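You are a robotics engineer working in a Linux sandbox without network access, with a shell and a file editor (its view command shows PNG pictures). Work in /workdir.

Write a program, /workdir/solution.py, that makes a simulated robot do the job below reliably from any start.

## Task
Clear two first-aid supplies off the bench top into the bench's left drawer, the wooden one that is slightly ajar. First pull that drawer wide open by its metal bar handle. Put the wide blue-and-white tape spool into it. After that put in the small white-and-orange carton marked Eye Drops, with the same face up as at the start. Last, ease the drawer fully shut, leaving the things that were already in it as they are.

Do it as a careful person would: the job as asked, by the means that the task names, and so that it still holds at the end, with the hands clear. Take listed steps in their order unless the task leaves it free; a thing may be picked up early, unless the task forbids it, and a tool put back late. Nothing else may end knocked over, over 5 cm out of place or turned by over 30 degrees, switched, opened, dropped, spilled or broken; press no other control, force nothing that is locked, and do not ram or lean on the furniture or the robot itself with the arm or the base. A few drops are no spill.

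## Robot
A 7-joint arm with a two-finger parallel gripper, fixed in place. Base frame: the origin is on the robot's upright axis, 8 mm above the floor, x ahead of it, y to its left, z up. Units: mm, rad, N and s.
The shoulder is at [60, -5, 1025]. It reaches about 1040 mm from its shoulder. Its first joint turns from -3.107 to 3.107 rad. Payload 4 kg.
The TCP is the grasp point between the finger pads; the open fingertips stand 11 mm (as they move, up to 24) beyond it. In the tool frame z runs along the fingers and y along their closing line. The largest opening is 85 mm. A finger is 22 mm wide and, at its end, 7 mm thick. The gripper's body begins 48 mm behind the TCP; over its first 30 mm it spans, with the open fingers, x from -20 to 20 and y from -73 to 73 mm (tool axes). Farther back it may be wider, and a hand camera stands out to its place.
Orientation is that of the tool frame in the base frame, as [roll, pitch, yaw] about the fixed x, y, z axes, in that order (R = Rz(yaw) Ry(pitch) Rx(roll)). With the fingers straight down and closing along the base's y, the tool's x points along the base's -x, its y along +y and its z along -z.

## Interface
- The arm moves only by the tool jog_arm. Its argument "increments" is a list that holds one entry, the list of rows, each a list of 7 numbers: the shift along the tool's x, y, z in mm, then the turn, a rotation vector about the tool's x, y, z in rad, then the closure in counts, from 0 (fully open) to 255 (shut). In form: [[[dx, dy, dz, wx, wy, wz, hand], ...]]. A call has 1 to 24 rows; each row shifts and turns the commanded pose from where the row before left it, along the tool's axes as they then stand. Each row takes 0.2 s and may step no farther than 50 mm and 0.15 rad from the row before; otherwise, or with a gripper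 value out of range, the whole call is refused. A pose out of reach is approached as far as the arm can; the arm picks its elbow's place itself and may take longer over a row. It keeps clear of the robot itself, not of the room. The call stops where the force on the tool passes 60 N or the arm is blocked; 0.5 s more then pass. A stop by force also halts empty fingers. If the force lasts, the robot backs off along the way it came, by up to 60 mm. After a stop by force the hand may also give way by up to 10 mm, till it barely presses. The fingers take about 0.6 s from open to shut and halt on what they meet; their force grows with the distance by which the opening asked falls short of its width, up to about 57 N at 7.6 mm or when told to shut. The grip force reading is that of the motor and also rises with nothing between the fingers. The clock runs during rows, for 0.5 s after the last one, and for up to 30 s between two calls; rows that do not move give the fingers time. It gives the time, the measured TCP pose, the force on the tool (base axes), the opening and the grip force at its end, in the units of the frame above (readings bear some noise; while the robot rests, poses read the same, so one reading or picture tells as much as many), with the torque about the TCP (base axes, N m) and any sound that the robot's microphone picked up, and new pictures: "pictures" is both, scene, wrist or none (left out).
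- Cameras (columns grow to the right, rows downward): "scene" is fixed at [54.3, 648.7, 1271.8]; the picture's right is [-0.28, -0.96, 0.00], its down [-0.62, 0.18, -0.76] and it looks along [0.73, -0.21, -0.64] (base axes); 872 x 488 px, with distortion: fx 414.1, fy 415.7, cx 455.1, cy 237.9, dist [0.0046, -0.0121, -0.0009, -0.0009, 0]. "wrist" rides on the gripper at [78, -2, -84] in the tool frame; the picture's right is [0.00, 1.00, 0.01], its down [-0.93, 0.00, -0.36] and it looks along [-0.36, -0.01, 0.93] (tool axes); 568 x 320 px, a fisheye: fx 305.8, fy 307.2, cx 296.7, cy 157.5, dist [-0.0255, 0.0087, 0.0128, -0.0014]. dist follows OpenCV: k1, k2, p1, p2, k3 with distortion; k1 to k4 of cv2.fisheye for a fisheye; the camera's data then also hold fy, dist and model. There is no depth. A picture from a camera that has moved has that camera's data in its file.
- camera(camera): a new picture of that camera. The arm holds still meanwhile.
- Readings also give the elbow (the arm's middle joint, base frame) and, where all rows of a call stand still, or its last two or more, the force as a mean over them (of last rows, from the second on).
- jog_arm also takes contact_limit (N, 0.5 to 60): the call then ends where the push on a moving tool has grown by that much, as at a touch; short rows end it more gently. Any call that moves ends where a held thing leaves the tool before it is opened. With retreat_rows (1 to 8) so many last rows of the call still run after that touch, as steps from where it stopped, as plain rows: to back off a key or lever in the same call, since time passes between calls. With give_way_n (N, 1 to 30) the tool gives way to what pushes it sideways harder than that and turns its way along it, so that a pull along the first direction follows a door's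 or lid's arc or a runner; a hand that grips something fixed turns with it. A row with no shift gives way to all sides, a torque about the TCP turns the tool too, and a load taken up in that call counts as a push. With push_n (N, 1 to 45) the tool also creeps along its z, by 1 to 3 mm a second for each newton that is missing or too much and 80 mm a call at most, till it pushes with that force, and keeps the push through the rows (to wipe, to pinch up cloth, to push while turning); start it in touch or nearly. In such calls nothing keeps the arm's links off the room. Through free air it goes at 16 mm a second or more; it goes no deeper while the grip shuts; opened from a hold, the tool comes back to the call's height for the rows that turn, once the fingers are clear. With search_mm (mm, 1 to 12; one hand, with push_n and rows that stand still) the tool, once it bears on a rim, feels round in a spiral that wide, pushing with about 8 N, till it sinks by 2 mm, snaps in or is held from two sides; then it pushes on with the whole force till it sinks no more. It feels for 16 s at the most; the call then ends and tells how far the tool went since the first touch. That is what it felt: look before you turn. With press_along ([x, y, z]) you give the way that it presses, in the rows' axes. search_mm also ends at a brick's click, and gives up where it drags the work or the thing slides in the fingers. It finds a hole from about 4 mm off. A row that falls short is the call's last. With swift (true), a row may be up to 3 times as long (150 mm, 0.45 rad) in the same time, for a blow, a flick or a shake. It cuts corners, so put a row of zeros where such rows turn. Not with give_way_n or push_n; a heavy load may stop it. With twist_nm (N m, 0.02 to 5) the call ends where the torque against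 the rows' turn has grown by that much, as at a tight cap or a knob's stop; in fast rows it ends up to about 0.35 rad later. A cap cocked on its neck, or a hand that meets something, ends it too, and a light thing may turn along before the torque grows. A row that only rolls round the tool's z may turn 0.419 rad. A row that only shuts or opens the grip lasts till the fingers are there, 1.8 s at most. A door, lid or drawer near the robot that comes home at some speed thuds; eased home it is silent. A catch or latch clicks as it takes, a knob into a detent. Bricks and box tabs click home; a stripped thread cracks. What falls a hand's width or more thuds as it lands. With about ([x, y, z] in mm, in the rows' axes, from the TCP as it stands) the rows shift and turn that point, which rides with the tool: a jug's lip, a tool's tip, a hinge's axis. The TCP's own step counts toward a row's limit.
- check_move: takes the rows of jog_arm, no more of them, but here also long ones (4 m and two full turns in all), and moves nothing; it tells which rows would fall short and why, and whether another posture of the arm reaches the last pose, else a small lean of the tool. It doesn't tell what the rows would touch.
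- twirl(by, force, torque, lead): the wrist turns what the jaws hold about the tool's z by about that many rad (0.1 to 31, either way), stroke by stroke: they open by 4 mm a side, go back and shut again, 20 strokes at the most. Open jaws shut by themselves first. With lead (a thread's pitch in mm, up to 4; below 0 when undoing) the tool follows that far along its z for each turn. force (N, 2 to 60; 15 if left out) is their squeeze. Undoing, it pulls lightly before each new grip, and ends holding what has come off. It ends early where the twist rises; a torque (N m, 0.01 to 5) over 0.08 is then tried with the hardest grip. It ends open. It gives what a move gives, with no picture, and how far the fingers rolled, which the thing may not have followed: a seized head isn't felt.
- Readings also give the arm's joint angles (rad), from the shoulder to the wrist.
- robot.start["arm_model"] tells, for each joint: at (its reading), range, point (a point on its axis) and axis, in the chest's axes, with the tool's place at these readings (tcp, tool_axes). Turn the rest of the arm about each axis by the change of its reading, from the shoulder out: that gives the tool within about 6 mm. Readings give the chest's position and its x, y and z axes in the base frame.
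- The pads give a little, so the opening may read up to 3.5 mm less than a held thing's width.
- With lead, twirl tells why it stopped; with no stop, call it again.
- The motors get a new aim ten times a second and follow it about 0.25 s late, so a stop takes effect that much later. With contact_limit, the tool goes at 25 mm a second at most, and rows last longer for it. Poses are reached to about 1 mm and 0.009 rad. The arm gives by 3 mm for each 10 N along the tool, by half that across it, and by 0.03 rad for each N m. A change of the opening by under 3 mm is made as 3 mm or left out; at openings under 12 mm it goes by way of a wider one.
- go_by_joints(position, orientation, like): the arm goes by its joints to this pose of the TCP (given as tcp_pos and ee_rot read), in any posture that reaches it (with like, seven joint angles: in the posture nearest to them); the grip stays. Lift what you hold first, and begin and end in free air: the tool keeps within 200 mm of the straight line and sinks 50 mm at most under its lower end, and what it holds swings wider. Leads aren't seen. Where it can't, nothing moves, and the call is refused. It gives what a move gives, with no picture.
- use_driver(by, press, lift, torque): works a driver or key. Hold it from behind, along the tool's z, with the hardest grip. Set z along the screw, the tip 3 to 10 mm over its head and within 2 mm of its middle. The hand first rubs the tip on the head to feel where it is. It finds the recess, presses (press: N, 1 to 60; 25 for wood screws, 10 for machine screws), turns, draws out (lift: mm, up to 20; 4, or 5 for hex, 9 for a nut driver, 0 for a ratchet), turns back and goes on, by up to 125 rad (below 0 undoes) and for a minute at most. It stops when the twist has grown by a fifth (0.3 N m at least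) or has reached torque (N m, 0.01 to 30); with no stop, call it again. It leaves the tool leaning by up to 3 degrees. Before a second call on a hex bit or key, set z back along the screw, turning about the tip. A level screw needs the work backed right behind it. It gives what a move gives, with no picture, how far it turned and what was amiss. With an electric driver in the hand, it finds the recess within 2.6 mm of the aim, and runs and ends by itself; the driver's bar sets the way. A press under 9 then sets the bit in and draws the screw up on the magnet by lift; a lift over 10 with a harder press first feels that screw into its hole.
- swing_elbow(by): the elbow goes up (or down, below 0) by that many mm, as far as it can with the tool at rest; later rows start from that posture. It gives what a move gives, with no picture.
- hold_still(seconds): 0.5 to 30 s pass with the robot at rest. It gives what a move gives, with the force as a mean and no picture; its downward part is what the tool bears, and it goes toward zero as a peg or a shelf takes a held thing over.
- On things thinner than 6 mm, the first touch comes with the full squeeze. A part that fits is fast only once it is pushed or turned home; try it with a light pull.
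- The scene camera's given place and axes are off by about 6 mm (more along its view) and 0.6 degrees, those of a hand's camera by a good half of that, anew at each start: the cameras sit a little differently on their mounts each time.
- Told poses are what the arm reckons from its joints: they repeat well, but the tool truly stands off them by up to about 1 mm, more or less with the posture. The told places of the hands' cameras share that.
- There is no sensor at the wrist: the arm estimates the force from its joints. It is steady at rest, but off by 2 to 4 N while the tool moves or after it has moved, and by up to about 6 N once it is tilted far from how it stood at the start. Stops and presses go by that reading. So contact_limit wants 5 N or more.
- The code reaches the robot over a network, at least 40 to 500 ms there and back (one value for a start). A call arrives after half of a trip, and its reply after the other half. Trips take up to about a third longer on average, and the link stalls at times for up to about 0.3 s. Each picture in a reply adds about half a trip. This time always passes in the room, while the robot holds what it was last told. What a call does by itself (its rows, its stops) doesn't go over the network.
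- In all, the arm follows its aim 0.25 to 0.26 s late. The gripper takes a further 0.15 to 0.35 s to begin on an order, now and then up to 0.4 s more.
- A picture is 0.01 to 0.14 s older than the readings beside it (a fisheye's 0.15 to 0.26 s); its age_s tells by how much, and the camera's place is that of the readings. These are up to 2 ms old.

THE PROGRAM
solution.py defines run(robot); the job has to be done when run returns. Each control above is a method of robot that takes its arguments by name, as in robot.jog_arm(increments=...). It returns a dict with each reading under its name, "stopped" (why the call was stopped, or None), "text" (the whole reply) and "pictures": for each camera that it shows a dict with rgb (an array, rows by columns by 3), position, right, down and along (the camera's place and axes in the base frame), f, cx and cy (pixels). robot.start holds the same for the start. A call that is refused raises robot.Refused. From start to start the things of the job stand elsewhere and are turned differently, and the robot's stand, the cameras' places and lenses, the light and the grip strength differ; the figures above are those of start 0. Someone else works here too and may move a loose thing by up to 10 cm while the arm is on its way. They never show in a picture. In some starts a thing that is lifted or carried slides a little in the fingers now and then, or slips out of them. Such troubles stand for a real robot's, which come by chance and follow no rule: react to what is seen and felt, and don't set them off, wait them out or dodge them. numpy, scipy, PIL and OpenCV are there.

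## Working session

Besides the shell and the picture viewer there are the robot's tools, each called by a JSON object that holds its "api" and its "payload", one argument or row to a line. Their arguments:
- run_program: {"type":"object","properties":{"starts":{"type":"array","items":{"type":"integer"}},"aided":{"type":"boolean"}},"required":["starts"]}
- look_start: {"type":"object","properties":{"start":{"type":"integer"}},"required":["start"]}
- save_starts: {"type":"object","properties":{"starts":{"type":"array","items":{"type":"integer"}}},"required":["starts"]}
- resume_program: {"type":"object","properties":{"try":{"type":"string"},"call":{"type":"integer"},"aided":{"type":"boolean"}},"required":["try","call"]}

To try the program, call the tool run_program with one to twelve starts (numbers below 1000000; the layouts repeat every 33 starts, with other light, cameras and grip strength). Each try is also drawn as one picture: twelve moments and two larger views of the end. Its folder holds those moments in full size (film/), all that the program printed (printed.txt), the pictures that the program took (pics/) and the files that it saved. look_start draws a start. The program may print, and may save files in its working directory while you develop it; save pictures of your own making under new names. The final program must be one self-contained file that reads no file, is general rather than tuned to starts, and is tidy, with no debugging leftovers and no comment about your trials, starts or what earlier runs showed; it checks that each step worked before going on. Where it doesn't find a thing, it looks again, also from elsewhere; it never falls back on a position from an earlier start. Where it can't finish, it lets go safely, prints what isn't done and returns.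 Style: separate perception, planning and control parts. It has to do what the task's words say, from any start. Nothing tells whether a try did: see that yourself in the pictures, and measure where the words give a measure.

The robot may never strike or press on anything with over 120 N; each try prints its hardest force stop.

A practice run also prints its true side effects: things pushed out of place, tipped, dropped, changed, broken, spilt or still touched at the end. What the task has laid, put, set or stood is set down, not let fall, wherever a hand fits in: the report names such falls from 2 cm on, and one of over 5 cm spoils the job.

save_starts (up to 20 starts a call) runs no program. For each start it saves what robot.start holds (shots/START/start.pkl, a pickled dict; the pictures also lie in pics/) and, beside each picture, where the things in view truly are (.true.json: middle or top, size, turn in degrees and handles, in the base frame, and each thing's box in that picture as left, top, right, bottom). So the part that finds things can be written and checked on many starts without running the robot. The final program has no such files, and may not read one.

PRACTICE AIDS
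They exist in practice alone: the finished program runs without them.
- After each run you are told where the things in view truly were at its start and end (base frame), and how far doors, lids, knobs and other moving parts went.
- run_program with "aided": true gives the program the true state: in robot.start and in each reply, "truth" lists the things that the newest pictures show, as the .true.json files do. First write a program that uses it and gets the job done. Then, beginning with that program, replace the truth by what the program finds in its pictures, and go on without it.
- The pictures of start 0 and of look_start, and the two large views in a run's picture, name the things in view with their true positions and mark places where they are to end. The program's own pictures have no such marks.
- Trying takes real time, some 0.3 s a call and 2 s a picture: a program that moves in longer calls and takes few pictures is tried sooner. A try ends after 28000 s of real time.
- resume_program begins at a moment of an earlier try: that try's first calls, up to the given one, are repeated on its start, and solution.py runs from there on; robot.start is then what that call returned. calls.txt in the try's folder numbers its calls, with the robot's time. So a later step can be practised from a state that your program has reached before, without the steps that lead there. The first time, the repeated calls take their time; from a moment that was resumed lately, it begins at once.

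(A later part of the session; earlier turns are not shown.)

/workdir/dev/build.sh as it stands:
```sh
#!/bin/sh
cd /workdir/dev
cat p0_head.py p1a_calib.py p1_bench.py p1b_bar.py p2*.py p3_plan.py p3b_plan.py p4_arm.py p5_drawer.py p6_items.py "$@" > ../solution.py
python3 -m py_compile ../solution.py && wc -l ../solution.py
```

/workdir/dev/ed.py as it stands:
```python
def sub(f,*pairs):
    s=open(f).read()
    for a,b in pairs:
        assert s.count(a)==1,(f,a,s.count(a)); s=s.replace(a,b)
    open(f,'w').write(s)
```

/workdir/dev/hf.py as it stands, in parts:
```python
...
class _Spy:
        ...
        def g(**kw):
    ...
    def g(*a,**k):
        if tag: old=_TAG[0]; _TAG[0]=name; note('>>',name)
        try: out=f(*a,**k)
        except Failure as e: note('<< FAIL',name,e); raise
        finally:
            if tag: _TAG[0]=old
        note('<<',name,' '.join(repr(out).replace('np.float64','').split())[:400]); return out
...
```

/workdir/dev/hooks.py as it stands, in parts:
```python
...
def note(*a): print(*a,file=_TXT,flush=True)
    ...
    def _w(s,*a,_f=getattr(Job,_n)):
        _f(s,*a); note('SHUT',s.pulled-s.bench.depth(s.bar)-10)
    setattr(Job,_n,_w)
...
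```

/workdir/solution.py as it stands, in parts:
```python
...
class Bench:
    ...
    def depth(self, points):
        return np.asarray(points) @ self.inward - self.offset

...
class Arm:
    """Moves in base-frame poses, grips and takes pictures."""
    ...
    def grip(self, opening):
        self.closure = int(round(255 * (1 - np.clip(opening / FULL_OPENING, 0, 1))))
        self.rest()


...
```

{"api": "run_program", "payload": {
  "starts": [61,59,66,52,23,75,76,77,78,79],
  "aided": true
}}

```text
start 61: the program ran to its end; ended at 635 s after 305 calls; force stops 2, the hardest at 62 N; side effects: none; picture: runs/048_start61/film.png
truly, at the start (base frame, mm): left bench drawer middle [880.0, -10.0, 632.0], slid to 41.5 (shut 0.0, open 343.0); tape spool middle [776.0, -110.0, 786.0], turned 29.0 degrees; eye drop carton middle [826.0, -168.0, 788.0], turned -108.0 degrees
truly, at the end (base frame, mm): left bench drawer middle [912.0, -36.0, 632.0], slid to -0.0 (shut 0.0, open 343.0)
truly, parts that move: left bench drawer slides from 0 (shut) to 343 (open) mm: 41.5 at the start, -0 to 342.7 on the way, -0 at the end
Stopped: the drawer stops short of shut.
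Not done: shutting the drawer.

start 59: the program ran to its end; ended at 578 s after 304 calls; force stops 2, the hardest at 62 N; side effects: none; picture: runs/048_start59/film.png
truly, at the start (base frame, mm): left bench drawer middle [296.0, -783.0, 575.0], slid to 36.9 (shut 0.0, open 305.0); tape spool middle [83.0, -876.0, 712.0], turned -178.0 degrees; eye drop carton middle [38.0, -716.0, 713.0], turned 48.0 degrees
truly, at the end (base frame, mm): left bench drawer middle [292.0, -819.0, 575.0], slid to 0.0 (shut 0.0, open 305.0)
truly, parts that move: left bench drawer slides from 0 (shut) to 305 (open) mm: 36.9 at the start, -0 to 304.5 on the way, 0 at the end; right bench drawer slides from 0 (shut) to 305 (open) mm: 0 at the start, 0 to 0 on the way, 0 at the end
Stopped: the drawer stops short of shut.
Not done: shutting the drawer.

start 66: the program ran to its end; ended at 676 s after 357 calls; force stops 1, the hardest at 62 N; side effects: none; picture: runs/048_start66/film.png
truly, at the start (base frame, mm): left bench drawer middle [784.0, 359.0, 591.0], slid to 37.5 (shut 0.0, open 309.0); tape spool middle [717.0, 484.0, 734.0], turned -112.0 degrees; eye drop carton middle [781.0, 95.0, 736.0], turned -146.0 degrees
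truly, at the end (base frame, mm): left bench drawer middle [822.0, 358.0, 591.0], slid to 0.0 (shut 0.0, open 309.0)
truly, parts that move: left bench drawer slides from 0 (shut) to 309 (open) mm: 37.5 at the start, 0 to 309.5 on the way, 0 at the end; right bench drawer slides from 0 (shut) to 309 (open) mm: 0 at the start, 0 to 0 on the way, 0 at the end
Trying again: the item slipped out of the fingers.
Stopped: the drawer stops short of shut.
Not done: shutting the drawer.

start 52: the program ran to its end; ended at 578 s after 319 calls; force stops 2, the hardest at 63 N; side effects: none; picture: runs/048_start52/film.png
truly, at the start (base frame, mm): left bench drawer middle [895.0, 83.0, 589.0], slid to 42.7 (shut 0.0, open 353.0); tape spool middle [747.0, -225.0, 729.0], turned -93.0 degrees; eye drop carton middle [633.0, -123.0, 731.0], turned 51.0 degrees
truly, at the end (base frame, mm): left bench drawer middle [927.0, 55.0, 589.0], slid to 0.0 (shut 0.0, open 353.0)
truly, parts that move: left bench drawer slides from 0 (shut) to 353 (open) mm: 42.7 at the start, -0 to 352.5 on the way, 0 at the end; right bench drawer slides from 0 (shut) to 353 (open) mm: 0 at the start, 0 to 0 on the way, 0 at the end
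Stopped: the drawer stops short of shut.
Not done: shutting the drawer.

start 23: the program ran to its end; ended at 504 s after 290 calls; force stops 0; side effects: none; picture: runs/048_start23/film.png
truly, at the start (base frame, mm): left bench drawer middle [185.0, 846.0, 594.0], slid to 42.3 (shut 0.0, open 349.0); tape spool middle [61.0, 861.0, 740.0], turned -52.0 degrees; eye drop carton middle [205.0, 794.0, 740.0], turned -79.0 degrees
truly, at the end (base frame, mm): left bench drawer middle [188.0, 888.0, 594.0], slid to -0.0 (shut 0.0, open 349.0)
truly, parts that move: left bench drawer slides from 0 (shut) to 349 (open) mm: 42.3 at the start, 0 to 349.1 on the way, -0 at the end
Stopped: the drawer stops short of shut.
Not done: shutting the drawer.

start 75: the program ran to its end; ended at 540 s after 328 calls; force stops 0; side effects: none; picture: runs/048_start75/film.png
truly, at the start (base frame, mm): left bench drawer middle [877.0, -207.0, 656.0], slid to 41.6 (shut 0.0, open 343.0); tape spool middle [875.0, -147.0, 815.0], turned -150.0 degrees; eye drop carton middle [752.0, -435.0, 816.0], turned 131.0 degrees
truly, at the end (base frame, mm): left bench drawer middle [907.0, -237.0, 656.0], slid to 0.0 (shut 0.0, open 343.0)
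truly, parts that move: left bench drawer slides from 0 (shut) to 343 (open) mm: 41.6 at the start, 0 to 343 on the way, 0 at the end; right bench drawer slides from 0 (shut) to 343 (open) mm: 0 at the start, 0 to 0 on the way, 0 at the end
Trying again: the carton is no longer where it was seen.
Stopped: the drawer stops short of shut.
Not done: shutting the drawer.

start 76: the program ran to its end; ended at 639 s after 325 calls; force stops 0; side effects: none; picture: runs/048_start76/film.png
truly, at the start (base frame, mm): left bench drawer middle [713.0, 399.0, 531.0], slid to 37.6 (shut 0.0, open 310.0); tape spool middle [660.0, 149.0, 661.0], turned 144.0 degrees; eye drop carton middle [712.0, 283.0, 661.0], turned -123.0 degrees
truly, at the end (base frame, mm): left bench drawer middle [750.0, 395.0, 531.0], slid to -0.0 (shut 0.0, open 310.0)
truly, parts that move: left bench drawer slides from 0 (shut) to 310 (open) mm: 37.6 at the start, -0 to 310 on the way, -0 at the end; right bench drawer slides from 0 (shut) to 310 (open) mm: 0 at the start, 0 to 0 on the way, 0 at the end
Trying again: the handle slipped out of the fingers.
Trying again: the handle slipped out of the fingers.
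Stopped: the drawer stops short of shut.
Not done: shutting the drawer.

start 77: the program ran to its end; ended at 979 s after 483 calls; force stops 2, the hardest at 61 N; side effects: eye drops broken; picture: runs/048_start77/film.png
truly, at the start (base frame, mm): left bench drawer middle [828.0, 169.0, 598.0], slid to 38.7 (shut 0.0, open 319.0); tape spool middle [900.0, 9.0, 743.0], turned 101.0 degrees; eye drop carton middle [633.0, 1.0, 745.0], turned 86.0 degrees; sponge middle [482.0, -469.0, 744.0]; right bench drawer middle [419.0, -330.0, 598.0], slid to 0.0 (shut 0.0, open 319.0)
truly, at the end (base frame, mm): left bench drawer middle [857.0, 142.0, 598.0], slid to 0.0 (shut 0.0, open 319.0)
truly, parts that move: left bench drawer slides from 0 (shut) to 319 (open) mm: 38.7 at the start, -0 to 319.2 on the way, 0 at the end; right bench drawer slides from 0 (shut) to 319 (open) mm: 0 at the start, 0 to 0 on the way, 0 at the end
Trying again: the item slipped out of the fingers.
Stopped: the drawer stops short of shut.
Not done: shutting the drawer.

start 78: the program ran to its end; ended at 509 s after 295 calls; force stops 0; side effects: none; picture: runs/048_start78/film.png
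truly, at the start (base frame, mm): left bench drawer middle [851.0, 31.0, 584.0], slid to 41.5 (shut 0.0, open 342.0); tape spool middle [632.0, -78.0, 726.0], turned -73.0 degrees; eye drop carton middle [841.0, -58.0, 728.0], turned 64.0 degrees
truly, at the end (base frame, mm): left bench drawer middle [878.0, 0.0, 584.0], slid to 0.0 (shut 0.0, open 342.0)
truly, parts that move: left bench drawer slides from 0 (shut) to 342 (open) mm: 41.5 at the start, -0 to 342 on the way, 0 at the end; right bench drawer slides from 0 (shut) to 342 (open) mm: 0 at the start, 0 to 0 on the way, 0 at the end
Stopped: the drawer stops short of shut.
Not done: shutting the drawer.

start 79: the program ran to its end; ended at 513 s after 289 calls; force stops 0; side effects: none; picture: runs/048_start79/film.png
truly, at the start (base frame, mm): left bench drawer middle [837.0, -60.0, 577.0], slid to 41.6 (shut 0.0, open 343.0); tape spool middle [793.0, 40.0, 718.0], turned -22.0 degrees; eye drop carton middle [830.0, -95.0, 720.0], turned 152.0 degrees
truly, at the end (base frame, mm): left bench drawer middle [869.0, -87.0, 577.0], slid to 0.0 (shut 0.0, open 343.0)
truly, parts that move: left bench drawer slides from 0 (shut) to 343 (open) mm: 41.6 at the start, 0 to 342.9 on the way, 0 at the end
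Stopped: the drawer stops short of shut.
Not done: shutting the drawer.
```

```bash
cd /workdir/dev && python3 rep.py 048 | sed 's/ END.*//' | cut -c1-700; sed -n '/>> push_home/,$p' ../runs/048_start79/trace.txt | grep -v "^>> press_d\|^<< press_d" | head -32 | cut -c1-190
```

```text
048_start23 | lean28 m16 sq22.0 slid3/tilt0 | [stopped in row 1: the arm was blocked (arm near the robot's body) @205.6] [stopped in row 2: the arm was blocked (arm near the robot's body) @207.5] lean20 m22 sq14.0 slid3/tilt2 shut1.6 shut-0.3 shut1.9 shut-0.7 shut1.4 shut-0.1 shut1.6 shut-0.4 [FAIL shut_drawer the drawer stops short of shut]
048_start52 | lean4 m22 sq20.0 slid1/tilt0 | lean0 m23 sq8.3 slid1/tilt0 shut1.3 shut2.6 shut1.7 shut3.2 [stopped in row 12: the force on the tool passed its limit at 63 N (the readings @509.8] shut1.6 shut3.1 [stopped in row 5: the force on the tool passed its limit at 61 N (the readings a@565.5] shut1.7 shut3.3 [FAIL shut_drawer the drawer stops short of shut]
048_start59 | lean32 m16 sq20.4 slid1/tilt0 [!! go_by_joints it found no way there; nothing moved] | lean4 m16 sq15.9 slid6/tilt0 shut-1.2 shut-0.4 shut-1.9 shut-0.2 [stopped in row 18: the force on the tool passed its limit at 62 N (the readings @507.4] shut-1.0 shut-0.9 [stopped in row 23: the force on the tool passed its limit at 60 N (the readings @563.7] shut-0.9 shut-0.3 [FAIL shut_drawer the drawer stops short of shut]
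048_start61 | lean8 m16 sq24.6 slid1/tilt1 | lean16 m16 sq16.1 slid2/tilt0 shut1.0 shut1.2 shut1.1 shut2.1 [stopped in row 23: the force on the tool passed its limit at 62 N (the readings @557.7] shut1.1 shut1.6 [stopped in row 23: the force on the tool passed its limit at 60 N (the readings @621.1] shut1.3 shut1.5 [FAIL shut_drawer the drawer stops short of shut]
048_start66 | lean20 m23 sq20.5 slid1/tilt0 | lean4 m14 sq15.7 [stopped in row 5: the held thing left the tool @281.7] [FAIL carry the item slipped out of the fingers] [FAIL set_down the item slipped out of the fingers] lean0 m14 sq15.7 slid1/tilt0 shut-4.4 shut-3.9 shut-4.4 shut-3.5 shut-4.4 shut-3.5 [stopped in row 19: the force on the tool passed its limit at 62 N (the readings @663.7] shut-4.3 shut-3.9 [FAIL shut_drawer the drawer stops short of shut]
048_start75 | lean24 m17 sq20.6 slid0/tilt1 | lean24 m28 [FAIL take the carton is no longer where it was seen] lean20 m28 sq8.5 slid0/tilt1 shut-4.2 shut-1.1 shut-4.0 shut-1.0 shut-4.0 shut-1.4 shut-4.0 shut-1.6 [FAIL shut_drawer the drawer stops short of shut]
048_start76 [FAIL slide_drawer the handle slipped out of the fingers] shut309.6 [stopped in row 21: the held thing left the tool @103.5] [FAIL slide_drawer the handle slipped out of the fingers] shut313.2 | lean0 m20 sq19.7 slid0/tilt0 | lean4 m15 sq14.1 slid1/tilt0 THUD@461.5 shut1.2 shut2.9 shut1.2 shut2.3 shut1.3 shut2.1 shut1.2 shut2.3 [FAIL shut_drawer the drawer stops short of shut]
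048_start77 | lean28 m16 sq35.1 slid2/tilt0 | lean0 m25 sq21.5 CRACK@330.0 [stopped in row 4: the held thing left the tool ['heard: crack']@330.0] [FAIL carry the item slipped out of the fingers] [FAIL move_item the item slipped out of the fingers] lean0 m84 sq30.9 slid0/tilt90 lean-30 m84 [stopped in row 1: the held thing left the tool @500.2] sq7.5 slid2/tilt0 lean0 m26 sq28.3 slid1/tilt0 shut-4.4 shut-2.6 shut-4.5 shut-3.1 [stopped in row 19: the force on the tool passed its limit at 61 N (the readings @888.0] shut-4.3 shut-2.8 [stopped in row 20: the force on the tool passed its limit at 61 N (the readings @964.1] shut-4.1 shut-3.0 [FAIL shut_drawer the drawer stops short of shut]
048_start78 | lean0 m28 sq20.5 slid1/tilt0 | lean16 m22 sq15.8 slid1/tilt1 shut-0.1 shut0.1 shut-0.2 shut0.1 shut-0.4 shut0.2 shut-0.0 shut0.2 [FAIL shut_drawer the drawer stops short of shut]
048_start79 | lean8 m20 sq17.4 | lean16 m27 sq17.1 slid1/tilt0 shut-1.1 shut0.1 shut-1.4 shut0.5 shut-1.3 shut-0.1 shut-1.4 shut-0.2 [FAIL shut_drawer the drawer stops short of shut]
>> push_home
    jog 14  t 349.0 [641.8, 110.2, 604.0] F [-3.2, 1.6, 3.2] w 28.1 0.2 q [ 1.4  2.1  1.3  1.4 -0.4  0.5 -1.8]  
    jog 1  t 350.3 [641.8, 110.4, 604.1] F [-3.1, 1.4, 3.3] w 0.0 44.4 q [ 1.4  2.1  1.3  1.4 -0.4  0.5 -1.8]  
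    jog 24 {'contact_limit': np.float64(20.8)} t 355.7 [665.2, 90.2, 604.9] F [-8.0, 3.8, 4.6] w 0.0 45.2 q [ 1.3  2.1  1.3  1.4 -0.4  0.5 -1.8]  
    jog 11 {'contact_limit': np.float64(20.8)} t 358.4 [676.0, 80.7, 605.3] F [-7.1, 5.0, 3.8] w 0.0 45.0 q [ 1.3  2.1  1.3  1.4 -0.4  0.5 -1.8]  
>> creep_to_stop
    jog 23 {'contact_limit': 12.1} t 363.6 [679.6, 78.1, 605.2] F [-8.1, 5.2, 5.4] w 0.0 45.2 q [ 1.3  2.1  1.3  1.3 -0.4  0.5 -1.8]  
    jog 23 {'contact_limit': 11.2} t 368.7 [683.3, 75.1, 605.0] F [-7.3, 5.2, 6.4] w 0.0 45.4 q [ 1.3  2.1  1.3  1.3 -0.4  0.5 -1.8]  
    jog 23 {'contact_limit': 11.8} t 373.8 [684.6, 74.2, 605.0] F [-15.9, 7.7, 8.9] w 0.0 44.9 q [ 1.3  2.1  1.3  1.3 -0.4  0.5 -1.8]  
    jog 23 {'contact_limit': 8.0} t 378.8 [683.6, 73.9, 604.2] F [-7.6, 3.7, 3.6] w 0.0 45.1 q [ 1.3  2.1  1.3  1.3 -0.4  0.5 -1.8] stopped in row 22: TOUCH 
<< creep_to_stop True
    jog 4  t 380.2 [654.3, 98.6, 613.9] F [-1.1, 1.8, 3.4] w 0.0 44.8 q [ 1.4  2.1  1.3  1.4 -0.4  0.5 -1.8]  
<< push_home np.True_
SHUT -1.1454561156363638
>> sight_drawer
    jog 14  t 383.5 [637.6, 115.6, 659.9] F [-2.1, 2.3, 2.8] w 0.0 45.0 q [ 1.2  1.5  0.9  1.6  0.4  0.3 -0.6]  
    jog 1  t 385.1 [637.9, 115.9, 659.2] F [-2.6, 2.4, 2.9] w 85.1 0.0 q [ 1.2  1.5  0.9  1.6  0.4  0.3 -0.6]  
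>> sight_bar
    jog 1  t 385.8 [648.7, 129.0, 658.9] F [-1.6, 1.8, 3.0] w 85.1 0.0 q [ 1.2  1.5  0.9  1.6  0.4  0.3 -0.6]  
    jog 1  t 386.6 [648.5, 129.0, 659.0] F [-2.1, 1.5, 3.1] w 85.1 0.0 q [ 1.2  1.5  0.9  1.6  0.4  0.3 -0.6]  
   pic 49 sight_bar wrist
<< sight_bar (array([644.5, 238.3, 702.8]), array([ 0.3, -0.8, -0.5]))
<< meeting_point (array([704.5, 56.6, 600.3]), 0.012466583018322737)
<< sight_drawer None
SHUT 0.068876008581924
>> push_home
    jog 14  t 390.0 [660.5, 94.7, 604.7] F [-3.9, 2.0, 3.7] w 85.1 0.1 q [ 1.4  2.1  1.3  1.4 -0.4  0.5 -1.8]  
    jog 1  t 392.2 [660.5, 94.7, 604.9] F [-3.9, 3.3, 3.0] w 0.0 48.0 q [ 1.3  2.1  1.3  1.4 -0.4  0.5 -1.8]  
    jog 17 {'contact_limit': np.float64(26.8)} t 396.2 [678.6, 80.6, 605.5] F [-2.1, 3.3, 3.9] w 0.0 47.7 q [ 1.3  2.1  1.3  1.4 -0.4  0.5 -1.8]  
>> creep_to_stop
    jog 24 {'contact_limit': 23.0} t 401.5 [682.3, 76.6, 604.3] F [-3.0, 3.6, 3.4] w 0.0 48.3 q [ 1.3  2.1  1.3  1.3 -0.4  0.5 -1.8]  
    jog 23 {'contact_limit': 22.1} t 406.7 [684.8, 75.0, 604.2] F [-7.7, 4.5, 3.5] w 0.0 48.1 q [ 1.3  2.1  1.3  1.3 -0.4  0.5 -1.8]  
```

```bash
cd /workdir/dev && sed -n '/>> work_handle/,/<< work_handle/p' ../runs/048_start76/trace.txt | grep -v "^>> slide_d\|^<< slide_d" | head -62 | cut -c1-150 | sed 's/ q \[.*\]//'; grep -n -i "crack" ../runs/048_start77/trace.txt | cut -c1-220
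```

```text
>> work_handle
>> take_handle
    jog 1  t 42.2 [431.7, 427.4, 609.3] F [-1.5, -1.4, 3.3] w 27.5 0.1  
    jog 2  t 43.2 [482.2, 422.2, 576.9] F [-2.4, -1.2, 1.2] w 27.5 0.1  
    jog 7 {'contact_limit': 12} t 45.3 [511.9, 419.5, 559.9] F [-1.0, -1.0, 3.6] w 27.5 0.2  
    jog 1  t 46.6 [510.9, 419.7, 558.6] F [-4.1, -1.5, 3.3] w 8.8 24.8  
<< take_handle None
>> pull_out
>> slide_along
    jog 8 {'contact_limit': 55.0} t 48.9 [492.2, 419.0, 563.3] F [24.5, 0.3, -0.1] w 9.2 25.0  
    jog 20 {'contact_limit': 20.0} t 53.6 [395.9, 427.2, 566.6] F [22.1, -1.3, 2.2] w 9.2 24.3  
    jog 20 {'contact_limit': 20.0} t 58.3 [299.3, 435.5, 570.3] F [23.8, -4.3, 2.5] w 9.2 24.5  
    jog 8 {'contact_limit': 20.0} t 60.5 [264.2, 438.7, 570.7] F [23.9, -2.3, -0.2] w 9.2 24.1  
<< slide_along None
>> creep_to_stop
    jog 23 {'contact_limit': 12.0} t 65.8 [234.1, 441.0, 570.7] F [22.6, -1.7, 0.8] w 9.2 25.0  
    jog 23 {'contact_limit': 13.4} t 68.2 [232.2, 443.2, 575.8] F [-4.2, -2.2, 8.1] w 0.0 21.1 stopped in row 8
<< FAIL slide_drawer the handle slipped out of the fingers
<< FAIL creep_to_stop the handle slipped out of the fingers
<< FAIL pull_out the handle slipped out of the fingers
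>> leave_handle
    jog 1  t 69.9 [232.2, 443.5, 575.4] F [-1.9, -0.8, 2.3] w 27.9 0.0  
    jog 3  t 71.3 [211.8, 442.9, 599.2] F [-0.5, -2.2, 1.8] w 27.9 0.1  
<< leave_handle None
>> sight_drawer
    jog 2  t 72.4 [175.3, 451.4, 643.1] F [-1.0, -2.1, 1.7] w 27.9 0.0  
    jog 1  t 74.1 [175.7, 451.6, 642.9] F [-0.7, -1.5, 1.5] w 85.3 0.1  
>> sight_bar
    jog 2  t 76.9 [159.4, 455.2, 627.3] F [-0.3, -2.4, 2.8] w 85.3 0.0  
    jog 1  t 78.6 [158.2, 454.6, 628.5] F [-1.0, -3.1, 2.2] w 85.3 0.2  
   pic 12 sight_bar wrist
<< sight_bar (array([108.5, 537.4, 684.7]), array([ 0.7, -0.4, -0.6]))
<< meeting_point (array([249.1, 443.7, 554.7]), 0.5085403938664527)
<< sight_drawer None
SHUT 309.6070258605243
>> take_handle
    jog 1  t 80.5 [158.3, 454.7, 628.2] F [-0.8, -2.6, 3.3] w 27.9 0.0  
    jog 2  t 81.7 [224.9, 446.5, 590.0] F [-2.4, -2.0, 2.2] w 27.9 0.2  
    jog 8 {'contact_limit': 12} t 84.1 [244.5, 444.8, 559.7] F [-0.9, -1.7, 1.3] w 27.9 0.1  
    jog 1  t 85.6 [245.0, 445.1, 560.8] F [1.1, -0.4, 3.8] w 8.8 25.2  
<< take_handle None
>> pull_out
>> creep_to_stop
    jog 23 {'contact_limit': 34.9} t 90.9 [240.5, 444.7, 562.7] F [34.6, 1.3, 2.0] w 9.2 25.2  
    jog 23 {'contact_limit': 8.0} t 93.4 [237.4, 443.8, 566.1] F [0.1, -2.8, 4.2] w 9.2 25.1 stopped in row 8: 
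    jog 23 {'contact_limit': 35.6} t 98.9 [234.0, 443.1, 569.2] F [-0.7, -1.3, 3.5] w 9.2 24.6 stopped in row 2
    jog 23 {'contact_limit': 36.0} t 103.5 [205.8, 445.6, 570.0] F [-1.4, -1.6, 2.3] w 0.0 19.2 stopped in row 
<< FAIL slide_drawer the handle slipped out of the fingers
<< FAIL creep_to_stop the handle slipped out of the fingers
<< FAIL pull_out the handle slipped out of the fingers
>> leave_handle
    jog 1  t 104.8 [206.1, 445.7, 570.2] F [-1.3, -1.6, 2.2] w 27.9 0.1  
    jog 3  t 106.1 [183.0, 447.9, 596.6] F [-1.3, -2.6, 1.9] w 27.9 0.0  
<< leave_handle None
>> sight_drawer
    jog 2  t 107.2 [149.8, 453.0, 643.8] F [1.2, -2.5, 2.2] w 27.9 0.0  
    jog 1  t 108.9 [149.9, 453.1, 643.5] F [0.6, -1.8, 1.8] w 85.3 0.0  
>> sight_bar
    jog 2  t 110.0 [132.7, 458.3, 628.4] F [-1.8, -2.5, 1.8] w 85.3 0.0  
    jog 1  t 110.8 [132.5, 458.0, 628.1] F [-1.6, -2.2, 2.1] w 85.3 0.0  
   pic 13 sight_bar wrist
<< sight_bar (array([ 82.3, 541.1, 683.6]), array([ 0.7, -0.4, -0.6]))
311:    jog 4  t 330.0 [633.7, 1.9, 808.6] F [-2.1, -1.6, -1.9] w 25.9 0.6 q [ 0.   0.9  0.   1.3 -0.   1.   1.5] stopped in row 4: the held thing left the tool ['heard: crack']
```

```bash
cd /workdir/dev && sed -n '283,312p' ../runs/048_start77/trace.txt | cut -c1-200 | sed 's/ q \[[^]]*\]//'; grep -m2 "w 1[01].[0-9] [3-9][0-9]" ../runs/048_start77/trace.txt | cut -c1-100; grep -B7 -A3 "<< close_on" ../runs/048_start77/trace.txt | grep -o "w [0-9.]* [0-9.]*\|close_on" | paste -sd'|' ; cat x_crush.py; grep -l "def run" ../runs/*/solution.py | xargs grep -l "crack" | while read f; do echo $f; cat $(dirname $f)/printed.txt | cut -c1-600; done
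```

```text
<< plan_grasp Grasp(item=carton foot[633.8 2.3 729.4] up[0 0 1] yaw86 size[52.2 30.1 31.2] top[0 0 1], heading=1.5079644737231006, lean=(0.0), tipping=False)
<< plan_place (Grasp(item=carton foot[573.1 304.4 570.1] up[0 0 1] yaw17 size[52.2 30.1 31.2] top[0 0 1], heading=(0.30541898449948346), lean=(0.0), tipping=False), 25.05992889404297)
>> take
    jog 1  t 296.9 [510.2, -4.1, 832.4] F [0.3, 0.7, -1.5] w 85.2 0.2  
    jog 1  t 298.0 [510.4, -4.4, 859.4] F [-1.0, -0.3, -1.9] w 85.2 0.0  
    go_   t 303.2 [634.1, 2.0, 859.2] F [-0.2, -0.5, -1.5] w 85.2 0.0  
    jog 2  t 304.7 [633.4, 2.0, 808.3] F [1.8, 1.2, -1.1] w 85.2 0.2  
    jog 1  t 306.4 [633.6, 2.0, 808.3] F [1.8, 1.1, -0.6] w 54.5 0.1  
    jog 1  t 307.5 [633.6, 3.4, 808.4] F [-0.3, 1.4, -0.6] w 54.5 0.1  
    jog 1  t 308.7 [633.5, 3.0, 808.4] F [-0.8, -0.6, -0.1] w 54.5 0.1  
   pic 40 take wrist
   refine carton foot[632.5   3.8 729.4] up[0 0 1] yaw86 size[52.2 30.1 31.2] top[0 0 1] like 0.83
    jog 10 {'contact_limit': 8} t 312.2 [633.4, 3.7, 758.6] F [0.4, 2.4, -1.6] w 54.5 0.1  
>> close_on
    jog 1  t 313.7 [633.2, 3.7, 758.5] F [0.3, 2.4, -1.6] w 32.4 0.0  
    jog 1  t 315.2 [633.2, 3.7, 758.6] F [0.4, 2.4, -1.6] w 36.5 0.1  
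    jog 1  t 316.8 [633.2, 3.7, 758.5] F [0.3, 2.4, -1.6] w 31.2 0.1  
    jog 1  t 318.3 [633.2, 3.7, 758.5] F [0.3, 2.4, -1.6] w 35.3 0.3  
    jog 1  t 319.8 [633.2, 3.7, 758.5] F [0.3, 2.4, -1.6] w 30.5 0.1  
    jog 1  t 321.3 [633.2, 3.7, 758.5] F [0.3, 2.5, -1.6] w 34.3 0.1  
    jog 1  t 322.6 [633.2, 3.7, 758.6] F [0.3, 2.4, -1.6] w 30.5 0.9  
    jog 1  t 324.0 [633.2, 3.7, 758.5] F [0.3, 2.4, -1.6] w 34.3 0.1  
    jog 1  t 325.3 [633.2, 3.7, 758.5] F [0.3, 2.4, -1.7] w 29.5 1.9  
    jog 1  t 326.8 [633.3, 3.7, 758.5] F [0.3, 2.4, -1.6] w 33.6 0.0  
    jog 1  t 328.3 [633.2, 3.7, 758.7] F [0.3, 2.4, -1.5] w 27.6 21.5  
<< close_on None
<< take None
>> carry
    jog 4  t 330.0 [633.7, 1.9, 808.6] F [-2.1, -1.6, -1.9] w 25.9 0.6 stopped in row 4: the held thing left the tool ['heard: crack']
<< FAIL carry the item slipped out of the fingers
w 35.3 0.1|w 39.1 0.0|w 34.3 0.3|w 38.4 0.0|w 34.3 5.5|w 37.9 0.0|w 34.3 35.1|close_on|w 34.3 34.6|w 30.5 0.1|w 34.3 0.1|w 30.5 0.9|w 34.3 0.1|w 29.5 1.9|w 33.6 0.0|w 27.6 21.5|close_on|w 25.9 0.6|w 31.2 0.0|w 35.3 0.0|w 30.5 1.0|w 34.3 0.0|w 30.0 3.9|w 34.1 0.0|w 29.5 30.9|close_on|w 29.5 30.5|w 52.3 0.1|w 56.4 0.0|w 52.3 0.1|w 56.4 0.0|w 52.1 3.2|w 55.7 0.0|w 49.7 7.5|close_on|w 49.7 6.4|w 24.0 0.0|w 28.1 0.2|w 23.3 0.1|w 27.1 0.1|w 22.8 2.3|w 26.4 0.1|w 22.1 28.3|close_on|w 22.1 28.7
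def run(robot):
    A=Arm(robot)
    def probe(start):
        for ask in np.arange(start,10,-2/3):
            A.grip(ask+4); A.grip(ask)
            if A.squeeze>1.2: return ask,A.opening
    ask,W=probe(A.opening-22); print('touch',round(ask,1),W,A.squeeze)
    for mode,err in (('o',3.0),('t',3.9),('o',3.7),('o',4.3),('o',2.6),('o',1.0)):
        F=[];O=[]
        for k in range(20):
            A.grip(W+4+k%5)
            if mode=='t': A.grip(W-0.7)
            A.grip(W-err); f=A.squeeze; h='crack' in A.reading['text']; A.rest(3); h|='crack' in A.reading['text']
            F.append(round(max(f,A.squeeze))); O.append(A.opening)
            if h or A.opening<W-1.3: print(mode,err,F,O[-3:],'CRACK'*h); A.grip(W+15); return
        print(mode,err,sorted(F)[::3]+[max(F)],min(O),max(O))
    A.grip(W+15)
../runs/021_start18/solution.py
24,0.5: 27.9/0.0(1.2) 27.9/0.0 | 24,1.0: 27.6/3.5(1.4) 27.6/3.3 | 24,1.5: 27.2/6.4(1.3) 27.2/6.2 | 24,2.0: 26.8/36.9(1.3) 25.3/0.0 CRACK
../runs/022_start18/solution.py
0.8: 27.6/3.4(1.0) | 1.1: 27.6/1.4(1.0) | 1.5: 27.2/4.9(1.0) | 0.8: 27.6/3.0(1.0) | 1.1: 27.2/6.0(1.0) | 1.5: 27.6/3.0(1.2) | 0.8: 27.6/1.1(1.2) | 1.1: 27.2/5.2(1.2) | 1.5: 27.2/8.0(1.2) | 0.8: 27.6/3.7(1.0) | 1.1: 27.6/1.4(1.2) | 1.5: 27.2/5.5(1.2) | 0.8: 27.6/2.6(1.2) | 1.1: 27.2/5.7(1.0) | 1.5: 27.6/3.1(1.2) | 0.8: 27.6/0.9(1.1) | 1.1: 27.2/5.4(1.2) | 1.5: 27.2/7.7(1.2) | 3.5: 27.2/21.0(1.2) | 3.5: 27.2/19.6(1.2) | 3.5: 27.2/19.4(1.1) | 3.5: 27.2/18.6(1.2) | 3.5: 27.2/19.2(1.0) | 3.5: 27.2/18.4(1.2) | 3.1: 27.2/22.5(1.2) | 3.1: 27.2/22.0(1.0) | 3.1: 27.2/22.0(1.2) | 3.1: 26.8/23.8(1.3) | 2.
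../runs/023_start18/solution.py
touch 26.8 27.6 3.5
o 3.0 [19, 19, 21, 21, 22, 23, 24, 24] 26.8 27.2
t 3.9 [25, 26, 26, 26, 26, 27, 33, 33] 26.4 26.8
o 3.7 [18, 19, 19, 19, 20, 20, 20, 20] 26.8 26.8
o 4.3 [26, 26, 27, 27, 27, 27, 27, 32] 26.4 26.4
o 2.6 [14, 11, 12, 11, 31] [26.8, 26.8, 24.9] 
../runs/024_start17/solution.py
touch 29.6 30.8 4.2
o 3.0 [15, 16, 16, 16, 16, 16, 16, 17] 30.4 30.4
t 3.9 [20, 21, 21, 22, 22, 22, 22, 22] 30.0 30.4
o 3.7 [15, 16, 16, 16, 16, 17, 21, 21] 30.0 30.4
o 4.3 [23, 23, 24, 24, 24, 24, 24, 24] 30.0 30.0
o 2.6 [9, 10, 10, 11, 11, 12, 23, 26] 30.4 30.4
o 1.0 [2, 2, 3, 4, 5, 6, 6, 6] 30.4 30.8
../runs/025_start16/solution.py
touch 52.5 53.1 3.3
o 3.0 [13, 13, 13, 13, 13, 14, 14, 14] 52.5 52.8
t 3.9 [21, 22, 22, 23, 23, 23, 23, 23] 52.1 52.5
o 3.7 [18, 18, 18, 18, 18, 19, 19, 19] 52.5 52.5
o 4.3 [22, 23, 24, 24, 25, 26, 26, 26] 52.1 52.1
o 2.6 [10, 12, 14, 14, 15, 16, 16, 16] 52.5 52.8
o 1.0 [2, 2, 3, 3, 4, 5, 5, 6] 52.8 53.1
```

```bash
cd /workdir/dev && cat > t_sq.py <<'E'
import glob,re,sys,numpy as np
rows=[]
for f in sorted(sum([glob.glob('/workdir/runs/%s*/trace.txt'%p) for p in sys.argv[1:]],[])):
    L=open(f).read().split('\n'); name=None; full=None
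    for i,l in enumerate(L):
        W=lambda l:(lambda m:m and (float(m.group(1)),float(m.group(2))))(re.search(r' w ([\d.]+) ([\d.]+) q',l))
        if l.startswith('<< take_handle') and full is None: full=W(L[i-1])[1]
        if l.startswith('<< plan_grasp'): name=l.split('item=')[1].split()[0]
        if l.startswith('<< close_on') and name=='carton':
            a=[W(x) for x in L[i-5:i]]; j=i; b=[]
            while j<len(L) and not L[j].startswith('>> withdraw'):
                if W(L[j]): b.append(W(L[j]))
                j+=1
            rows.append((full,f.split('/')[-2],a[2],a[4],max(x[1] for x in b),min(x[1] for x in b),'CRACK'*any('crack' in x for x in L[i:j])))
for r in sorted(rows): print(*r)
E
python3 t_sq.py 033 034 040 043 044 048
```

```text
20.7 043_start52 (32.0, 1.3) (31.6, 8.0) 7.4 6.9 
20.7 048_start52 (31.6, 1.6) (31.6, 8.3) 8.6 7.9 
21.9 048_start75 (32.8, 1.4) (32.5, 8.5) 8.5 7.8 
22.0 044_start73 (55.6, 1.6) (55.2, 8.2) 8.4 7.5 
24.8 048_start76 (27.9, 6.3) (27.9, 14.1) 13.8 13.1 
25.1 044_start71 (29.9, 2.0) (29.6, 5.7) 6.7 5.7 
25.1 044_start71 (29.9, 2.3) (29.6, 6.5) 0.1 0.1 
25.1 044_start71 (52.4, 1.8) (52.0, 6.1) 6.5 5.9 
26.6 034_start37 (29.2, 9.2) (29.2, 9.6) 10.1 9.6 
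27.4 043_start60 (49.9, 1.3) (49.7, 7.9) 7.8 7.3 
27.6 043_start62 (54.9, 1.6) (54.2, 6.5) 6.7 6.0 
31.1 043_start58 (49.5, 2.2) (49.2, 14.1) 14.1 13.4 
32.8 040_start42 (32.8, 1.6) (32.8, 12.5) 12.7 11.9 
34.6 044_start68 (57.1, 2.4) (56.9, 10.8) 10.7 9.8 
34.6 044_start68 (57.1, 3.0) (56.9, 10.6) 9.7 0.2 
34.7 040_start43 (28.1, 2.1) (28.1, 11.3) 11.6 10.9 
36.0 034_start40 (55.1, 2.3) (54.7, 11.0) 11.5 10.6 
36.2 034_start35 (57.1, 2.7) (56.8, 10.8) 11.5 10.4 
36.9 040_start35 (57.1, 2.1) (56.8, 10.8) 11.3 10.4 
39.2 034_start34 (28.1, 3.2) (27.7, 13.7) 14.2 13.1 
42.5 044_start69 (49.7, 1.3) (49.1, 11.6) 11.9 11.2 
42.9 043_start57 (28.8, 1.5) (28.5, 16.6) 16.4 15.5 
44.7 040_start41 (32.8, 1.7) (32.5, 17.2) 17.1 16.5 
49.9 043_start63 (28.4, 2.4) (28.1, 14.4) 14.3 0.0 
49.9 043_start63 (28.4, 3.7) (28.1, 14.0) 14.5 13.5 
55.5 044_start66 (30.5, 3.5) (30.0, 15.6) 16.2 15.2 
55.8 048_start66 (30.5, 2.9) (30.0, 15.7) 18.1 0.0 
55.8 048_start66 (30.5, 3.7) (30.0, 15.7) 16.0 15.2 
58.1 044_start74 (32.7, 2.7) (32.0, 21.5) 21.9 21.6 
59.8 048_start79 (31.4, 1.6) (31.1, 17.1) 17.1 16.6 
65.2 044_start61 (58.5, 3.7) (57.6, 17.5) 17.2 17.0 
65.7 048_start61 (58.5, 1.3) (57.6, 16.1) 16.6 15.6 
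66.0 044_start67 (28.0, 2.4) (27.6, 18.4) 18.5 17.9 
67.7 044_start65 (50.8, 2.3) (50.4, 18.0) 18.9 17.9 
68.7 048_start23 (32.0, 3.3) (31.7, 14.0) 18.4 14.1 
76.1 040_start36 (49.7, 3.0) (49.1, 14.1) 14.8 14.4 
76.1 044_start72 (29.9, 3.7) (29.6, 15.6) 16.2 15.3 
76.4 048_start77 (22.8, 2.3) (22.1, 28.3) 29.1 28.3 
76.4 048_start77 (29.5, 1.9) (27.6, 21.5) 0.6 0.6 CRACK
76.4 048_start77 (30.0, 3.9) (29.5, 30.9) 30.5 29.8 
76.4 048_start77 (52.1, 3.2) (49.7, 7.5) 6.6 6.2 
77.1 044_start64 (34.1, 3.9) (34.1, 16.3) 16.8 16.0 
78.4 034_start38 (29.7, 2.4) (29.3, 20.3) 20.9 20.3 
78.4 034_start38 (51.9, 4.0) (51.7, 15.0) 15.3 14.6 
83.3 034_start39 (30.0, 3.2) (29.5, 17.3) 17.6 16.8 
84.0 040_start39 (30.0, 3.8) (29.5, 17.8) 17.6 17.2 
84.8 043_start59 (29.6, 1.7) (29.2, 16.2) 16.9 15.7 
84.8 048_start59 (29.6, 2.2) (29.2, 15.9) 18.2 17.3 
87.3 034_start33 (30.4, 5.3) (30.1, 23.9) 24.2 23.6 
89.6 048_start78 (58.8, 2.5) (58.0, 15.8) 16.8 15.4 
92.0 044_start70 (30.5, 1.6) (29.7, 20.7) 21.4 20.8 
```

```bash
cd /workdir/dev && python3 - <<'E'
from ed import sub
sub('hooks.py',("_f(s,*a); note('SHUT',s.pulled-s.bench.depth(s.bar)-10)","o=_f(s,*a); note('SHUT',s.pulled-s.bench.depth(s.bar)-10); return o"))
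E
grep -n "def close_on" -A18 v1/p6_items.py; cat ../runs/022_start18/printed.txt | cut -c560-1200; sed -n '/^def run/,$p' ../runs/022_start18/solution.py | tail -14
for s in 77 78; do t=$(grep -m1 -B1 ">> close_on" ../runs/048_start$s/trace.txt | grep -o " t [0-9.]*" | cut -c4-); grep " $t s" ../runs/048_start$s/calls.txt; done
cat > x_law.py <<'E'


def run(robot):
    A=Arm(robot)
    for ask in np.arange(A.opening-23,10,-2/3):
        A.grip(ask+4); A.grip(ask)
        if A.squeeze>1.2: break
    W=A.opening; print('touch ask %.1f'%ask,W,A.squeeze)
    for total in (3.4,4.7,6.0,7.7):
        out=[]
        for d in (0.7,1.0,1.33,1.67,2.0,2.33,2.67,3.0,3.7):
            F=[]
            for k in range(2):
                A.grip(W-d+total); A.grip(W-d); F.append('%.0f'%A.squeeze)
            out.append('%.1f:%s'%(d,','.join(F)))
        print('total',total,*out)
    A.grip(W+15)
E
./build.sh x_law.py
```

```text
54:    def close_on(self, width):
55-        """Closes a little further each time till the grip just holds; small steps need a run-up."""
56-        for short in (0.5, 2.5, 4.5, 6.5):
57-            self.arm.grip(width - short)
58-            if self.arm.squeeze > HOLDING_FORCE:
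59-                return
60-            self.arm.grip(width + 4)
61-        raise Failure("the fingers closed on nothing")
62-
63-    def carry(self, position, axes, speed=150.0):
64-        arrived = self.arm.go(position, axes, speed)
65-        if not self.holding():
66-            raise Failure("the item slipped out of the fingers")
67-        if not arrived:
68-            raise Failure("the hand was held up on its way")
69-
70-    def set_down(self, grasp, place):
71-        """Lowers the held item till it is felt to stand, and lets go of it."""
72-        arm = self.arm
27.2/22.0(1.2) | 3.1: 26.8/23.8(1.3) | 2.8: 27.2/13.6(1.2) | 2.8: 27.2/22.1(1.4) | 2.8: 27.2/12.6(1.0) | 2.8: 27.2/21.9(1.4) | 2.5: 27.2/14.0(1.2) | 2.5: 27.2/11.2(1.0) | 2.5: 27.2/10.1(1.2) | 2.5: 26.8/29.5(1.0) 26.0/5.1
        job.stow("carton")
        opened = job.pulled
        job.shut_drawer()
    finally:
        B = job.bench
        pickle.dump(dict(pulled=locals().get('opened', job.pulled), bench=(B.yaw, B.offset, B.top), bar=job.bar, shift=job.arm.camera_shift), open('state.pkl', 'wb'))
def run(robot):
    A=Arm(robot); out=[]
    W=27.8
    for up,short in [(5,s) for s in (0.8,1.13,1.47)*6+(3.5,)*6+(3.15,)*4+(2.8,)*4+(2.47,)*4]:
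        A.grip(W+up); t=A.reading['time_s']; A.grip(W-short); a=(A.opening,A.squeeze,A.reading['time_s']-t); h='crack' in A.reading['text']; A.rest(3); h|='crack' in A.reading['text']
        out.append('%.1f: %s/%s(%.1f)'%(short,*a)+(' %s/%s'%(A.opening,A.squeeze))*(abs(A.squeeze-a[1])>1)+' CRACK'*h)
        if h: break
    print(' | '.join(out)); A.grip(45)
109 185.0 s jog_arm
103 141.1 s jog_arm
1647 ../solution.py
```

{"api": "resume_program", "payload": {
  "try": "048_start77",
  "call": 109,
  "aided": true
}}

```text
start 77: the program ran to its end; ended at 425 s after 160 calls; force stops 0; side effects: the hand isn't clear of tape spool; picture: runs/049_start77/film.png
truly, at the start (base frame, mm): left bench drawer middle [828.0, 169.0, 598.0], slid to 38.7 (shut 0.0, open 319.0); tape spool middle [900.0, 9.0, 743.0], turned 101.0 degrees; eye drop carton middle [633.0, 1.0, 745.0], turned 86.0 degrees; sponge middle [482.0, -469.0, 744.0]; right bench drawer middle [419.0, -330.0, 598.0], slid to 0.0 (shut 0.0, open 319.0)
truly, at the end (base frame, mm): 
truly, parts that move: left bench drawer slides from 0 (shut) to 319 (open) mm: 38.7 at the start, 38.7 to 319.2 on the way, 319.2 at the end; right bench drawer slides from 0 (shut) to 319 (open) mm: 0 at the start, 0 to 0 on the way, 0 at the end
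touch ask 33.5 34.3 5.2
total 3.4 0.7:1,6 1.0:7,8 1.3:7,7 1.7:20,20 2.0:19,20 2.3:16,16 2.7:21,22 3.0:23,22 3.7:30,38
total 4.7 0.7:5,2 1.0:6,7 1.3:8,8 1.7:19,19 2.0:20,20 2.3:21,20 2.7:22,22 3.0:26,22 3.7:29,33
total 6.0 0.7:0,0 1.0:5,7 1.3:7,7 1.7:20,20 2.0:20,20 2.3:20,20 2.7:21,22 3.0:21,21 3.7:29,34
total 7.7 0.7:0,0 1.0:5,6 1.3:8,8 1.7:20,20 2.0:20,20 2.3:20,21 2.7:16,15 3.0:21,22 3.7:29,35
```

{"api": "resume_program", "payload": {
  "try": "048_start78",
  "call": 103,
  "aided": true
}}

```text
start 78: the program ran to its end; ended at 316 s after 154 calls; force stops 0; side effects: the hand isn't clear of tape spool; picture: runs/050_start78/film.png
truly, at the start (base frame, mm): left bench drawer middle [851.0, 31.0, 584.0], slid to 41.5 (shut 0.0, open 342.0); tape spool middle [632.0, -78.0, 726.0], turned -73.0 degrees; eye drop carton middle [841.0, -58.0, 728.0], turned 64.0 degrees
truly, at the end (base frame, mm): left bench drawer middle [654.0, 258.0, 584.0], slid to 342.0 (shut 0.0, open 342.0); tape spool middle [632.0, -78.0, 726.0], turned -74.0 degrees; left drawer of the bench top [692.0, 215.0, 556.0], turned -139.0 degrees; eye drop carton middle [841.0, -58.0, 728.0], turned 64.0 degrees; bite gel tube middle [543.0, 15.0, 562.0], turned -143.0 degrees; box of plasters middle [644.0, 73.0, 569.0], turned -167.0 degrees; tube cap middle [519.0, 46.0, 567.0], turned -143.0 degrees; burn gel carton middle [714.0, 188.0, 571.0], turned -137.0 degrees; antiseptic cream tube middle [441.0, 132.0, 562.0], turned -136.0 degrees; tube cap middle [414.0, 161.0, 567.0], turned -136.0 degrees; nose drop carton middle [661.0, 262.0, 571.0], turned -120.0 degrees; box of plasters middle [497.0, 236.0, 569.0], turned -161.0 degrees; narrow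 tablet strip middle [853.0, 211.0, 559.0], turned -133.0 degrees; ear drop carton middle [607.0, 326.0, 571.0], turned -124.0 degrees; narrow tablet strip middle [775.0, 301.0, 559.0], turned -141.0 degrees
truly, parts that move: left bench drawer slides from 0 (shut) to 342 (open) mm: 41.5 at the start, 41.5 to 342 on the way, 342 at the end; right bench drawer slides from 0 (shut) to 342 (open) mm: 0 at the start, 0 to 0 on the way, 0 at the end
touch ask 41.4 41.6 1.5
total 3.4 0.7:1,6 1.0:8,8 1.3:9,9 1.7:22,23 2.0:23,23 2.3:24,12 2.7:12,12 3.0:24,24 3.7:24,23
total 4.7 0.7:6,2 1.0:6,8 1.3:9,8 1.7:23,24 2.0:12,23 2.3:24,24 2.7:19,19 3.0:17,18 3.7:25,27
total 6.0 0.7:6,1 1.0:7,8 1.3:9,9 1.7:22,12 2.0:23,24 2.3:24,12 2.7:17,18 3.0:18,18 3.7:25,20
total 7.7 0.7:4,2 1.0:6,2 1.3:6,8 1.7:8,8 2.0:23,24 2.3:12,16 2.7:17,18 3.0:17,18 3.7:25,27
```

```bash
cd /workdir/dev && cat > t_sq2.py <<'E'
import glob,re,sys,pickle,numpy as np
rows={}
for f in sorted(sum([glob.glob('/workdir/runs/%s*/trace.txt'%p) for p in sys.argv[1:]],[])):
    L=open(f).read().split('\n'); name=None; full=None; G=pickle.load(open(f.replace('trace.txt','log.pkl'),'rb'))
    S={t['name'][0]:t['size'] for g in G[::-1] for t in g['truth'] or [] if t['name'] in('tape spool','eye drop carton')}
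    W=lambda l:(lambda m:m and (float(m.group(1)),float(m.group(2))))(re.search(r' w ([\d.]+) ([\d.]+) q',l))
    o={}
    for i,l in enumerate(L):
        if l.startswith('<< take_handle') and full is None: full=W(L[i-1])[1]
        if l.startswith('<< plan_grasp'): name=l.split('item=')[1].split()[0]
        if l.startswith('<< close_on') and name not in o:
            a=[W(x) or (0,0) for x in L[i-5:i]]; sz=S['t' if name=='spool' else 'e'][:2]; w=min(sz,key=lambda s:abs(s-a[2][0]))
            o[name]='%s true%.0f prev%.1f felt%+.1f/%.1f -> %+.1f/%4.1f'%(name[0],w,a[0][1],a[2][0]-w,a[2][1],a[4][0]-w,a[4][1])
    if len(o)==2 and full>48: rows[f.split('/')[-2]]=(full,f.split('/')[-2][9:],o['spool'],'|',o['carton'])
for r in sorted(rows.values()): print(*r)
E
python3 t_sq2.py 02[6-9] 03 040 043 044 048
```

```text
49.5 3 s true39 prev0.1 felt-1.4/2.2 -> -1.4/16.8 | c true50 prev0.1 felt-0.4/1.7 -> -0.8/11.1
49.9 63 s true35 prev0.0 felt-0.3/1.3 -> -0.3/17.5 | c true28 prev0.3 felt+0.4/2.4 -> +0.1/14.4
55.5 66 s true34 prev0.0 felt+0.0/2.3 -> +0.0/20.6 | c true31 prev0.7 felt-0.5/3.5 -> -1.0/15.6
55.8 66 s true34 prev0.1 felt+0.0/2.6 -> +0.0/20.5 | c true31 prev0.4 felt-0.5/2.9 -> -1.0/15.7
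56.3 27 s true35 prev1.2 felt-0.4/4.6 -> -0.4/15.8 | c true50 prev0.0 felt+0.0/3.0 -> -0.3/12.1
58.1 74 s true40 prev0.0 felt-0.1/3.5 -> -0.4/20.6 | c true33 prev0.0 felt-0.3/2.7 -> -1.0/21.5
59.8 79 s true38 prev0.0 felt+0.1/1.9 -> +0.1/17.4 | c true32 prev0.1 felt-0.6/1.6 -> -0.9/17.1
61.2 30 s true35 prev0.1 felt-0.3/1.8 -> -0.3/20.0 | c true28 prev0.0 felt+0.4/1.9 -> +0.1/12.4
65.2 61 s true39 prev0.1 felt-0.3/2.7 -> -0.3/24.6 | c true59 prev0.8 felt-0.5/3.7 -> -1.4/17.5
65.7 61 s true39 prev0.0 felt-0.3/3.1 -> -0.3/24.6 | c true59 prev0.1 felt-0.5/1.3 -> -1.4/16.1
66.0 67 s true37 prev0.0 felt-0.6/1.7 -> -1.0/18.9 | c true28 prev0.0 felt+0.0/2.4 -> -0.4/18.4
66.8 20 s true36 prev0.0 felt-0.8/4.5 -> -0.8/19.2 | c true53 prev0.6 felt-0.2/3.5 -> -1.0/18.2
67.1 16 s true42 prev0.1 felt-1.1/2.7 -> -1.1/24.1 | c true54 prev0.7 felt-0.9/2.7 -> -1.5/20.9
67.7 65 s true37 prev0.1 felt-0.9/2.7 -> -0.9/19.7 | c true51 prev0.0 felt-0.2/2.3 -> -0.6/18.0
68.7 23 s true40 prev0.0 felt-0.5/1.8 -> -0.5/21.6 | c true32 prev0.5 felt+0.0/3.7 -> -0.3/14.8
68.7 23 s true40 prev0.0 felt-0.5/2.2 -> -0.5/22.0 | c true32 prev0.0 felt+0.0/3.3 -> -0.3/14.0
76.1 36 s true39 prev0.1 felt-1.0/2.9 -> -1.0/21.6 | c true50 prev0.0 felt-0.3/3.0 -> -0.9/14.1
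76.1 72 s true39 prev0.1 felt-0.9/3.1 -> -0.9/22.0 | c true30 prev0.1 felt-0.1/3.7 -> -0.4/15.6
76.4 77 s true35 prev0.3 felt-0.7/5.5 -> -0.7/35.1 | c true30 prev0.9 felt-0.5/1.9 -> -2.4/21.5
76.6 31 s true39 prev0.1 felt-0.7/1.3 -> -0.7/23.9 | c true60 prev0.1 felt-0.1/3.0 -> -0.9/14.0
77.1 64 s true39 prev0.6 felt-0.5/5.5 -> -0.5/22.0 | c true34 prev0.4 felt+0.1/3.9 -> +0.1/16.3
78.4 38 s true37 prev0.1 felt-1.4/1.6 -> -1.4/22.2 | c true52 prev0.6 felt-0.1/4.0 -> -0.3/15.0
78.7 17 s true37 prev1.2 felt-0.2/6.1 -> -0.2/22.6 | c true31 prev0.8 felt-0.2/4.5 -> -0.6/16.3
83.3 39 s true39 prev0.1 felt-1.1/3.4 -> -1.1/24.0 | c true30 prev0.0 felt+0.0/3.2 -> -0.5/17.3
84.0 39 s true39 prev0.1 felt-1.1/3.8 -> -1.1/24.1 | c true30 prev0.1 felt+0.0/3.8 -> -0.5/17.8
84.8 59 s true37 prev0.0 felt+0.4/4.6 -> +0.4/20.3 | c true30 prev0.2 felt-0.4/1.7 -> -0.8/16.2
84.8 59 s true37 prev0.0 felt+0.4/5.9 -> +0.4/20.4 | c true30 prev0.0 felt-0.4/2.2 -> -0.8/15.9
87.3 33 s true34 prev0.1 felt+0.0/2.1 -> +0.0/24.5 | c true31 prev1.2 felt-0.6/5.3 -> -0.9/23.9
89.6 78 s true42 prev0.0 felt-0.4/2.6 -> -0.4/20.5 | c true59 prev0.2 felt-0.2/2.5 -> -1.0/15.8
92.0 70 s true35 prev0.6 felt-0.7/5.4 -> -0.7/26.3 | c true31 prev0.1 felt-0.5/1.6 -> -1.3/20.7
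95.5 18 s true35 prev0.0 felt-0.2/2.6 -> -0.2/36.5 | c true28 prev0.7 felt-0.4/1.3 -> -1.2/25.4
95.6 18 s true35 prev0.0 felt-0.2/3.7 -> -0.2/37.1 | c true28 prev0.8 felt-0.4/5.5 -> -0.8/26.6
```

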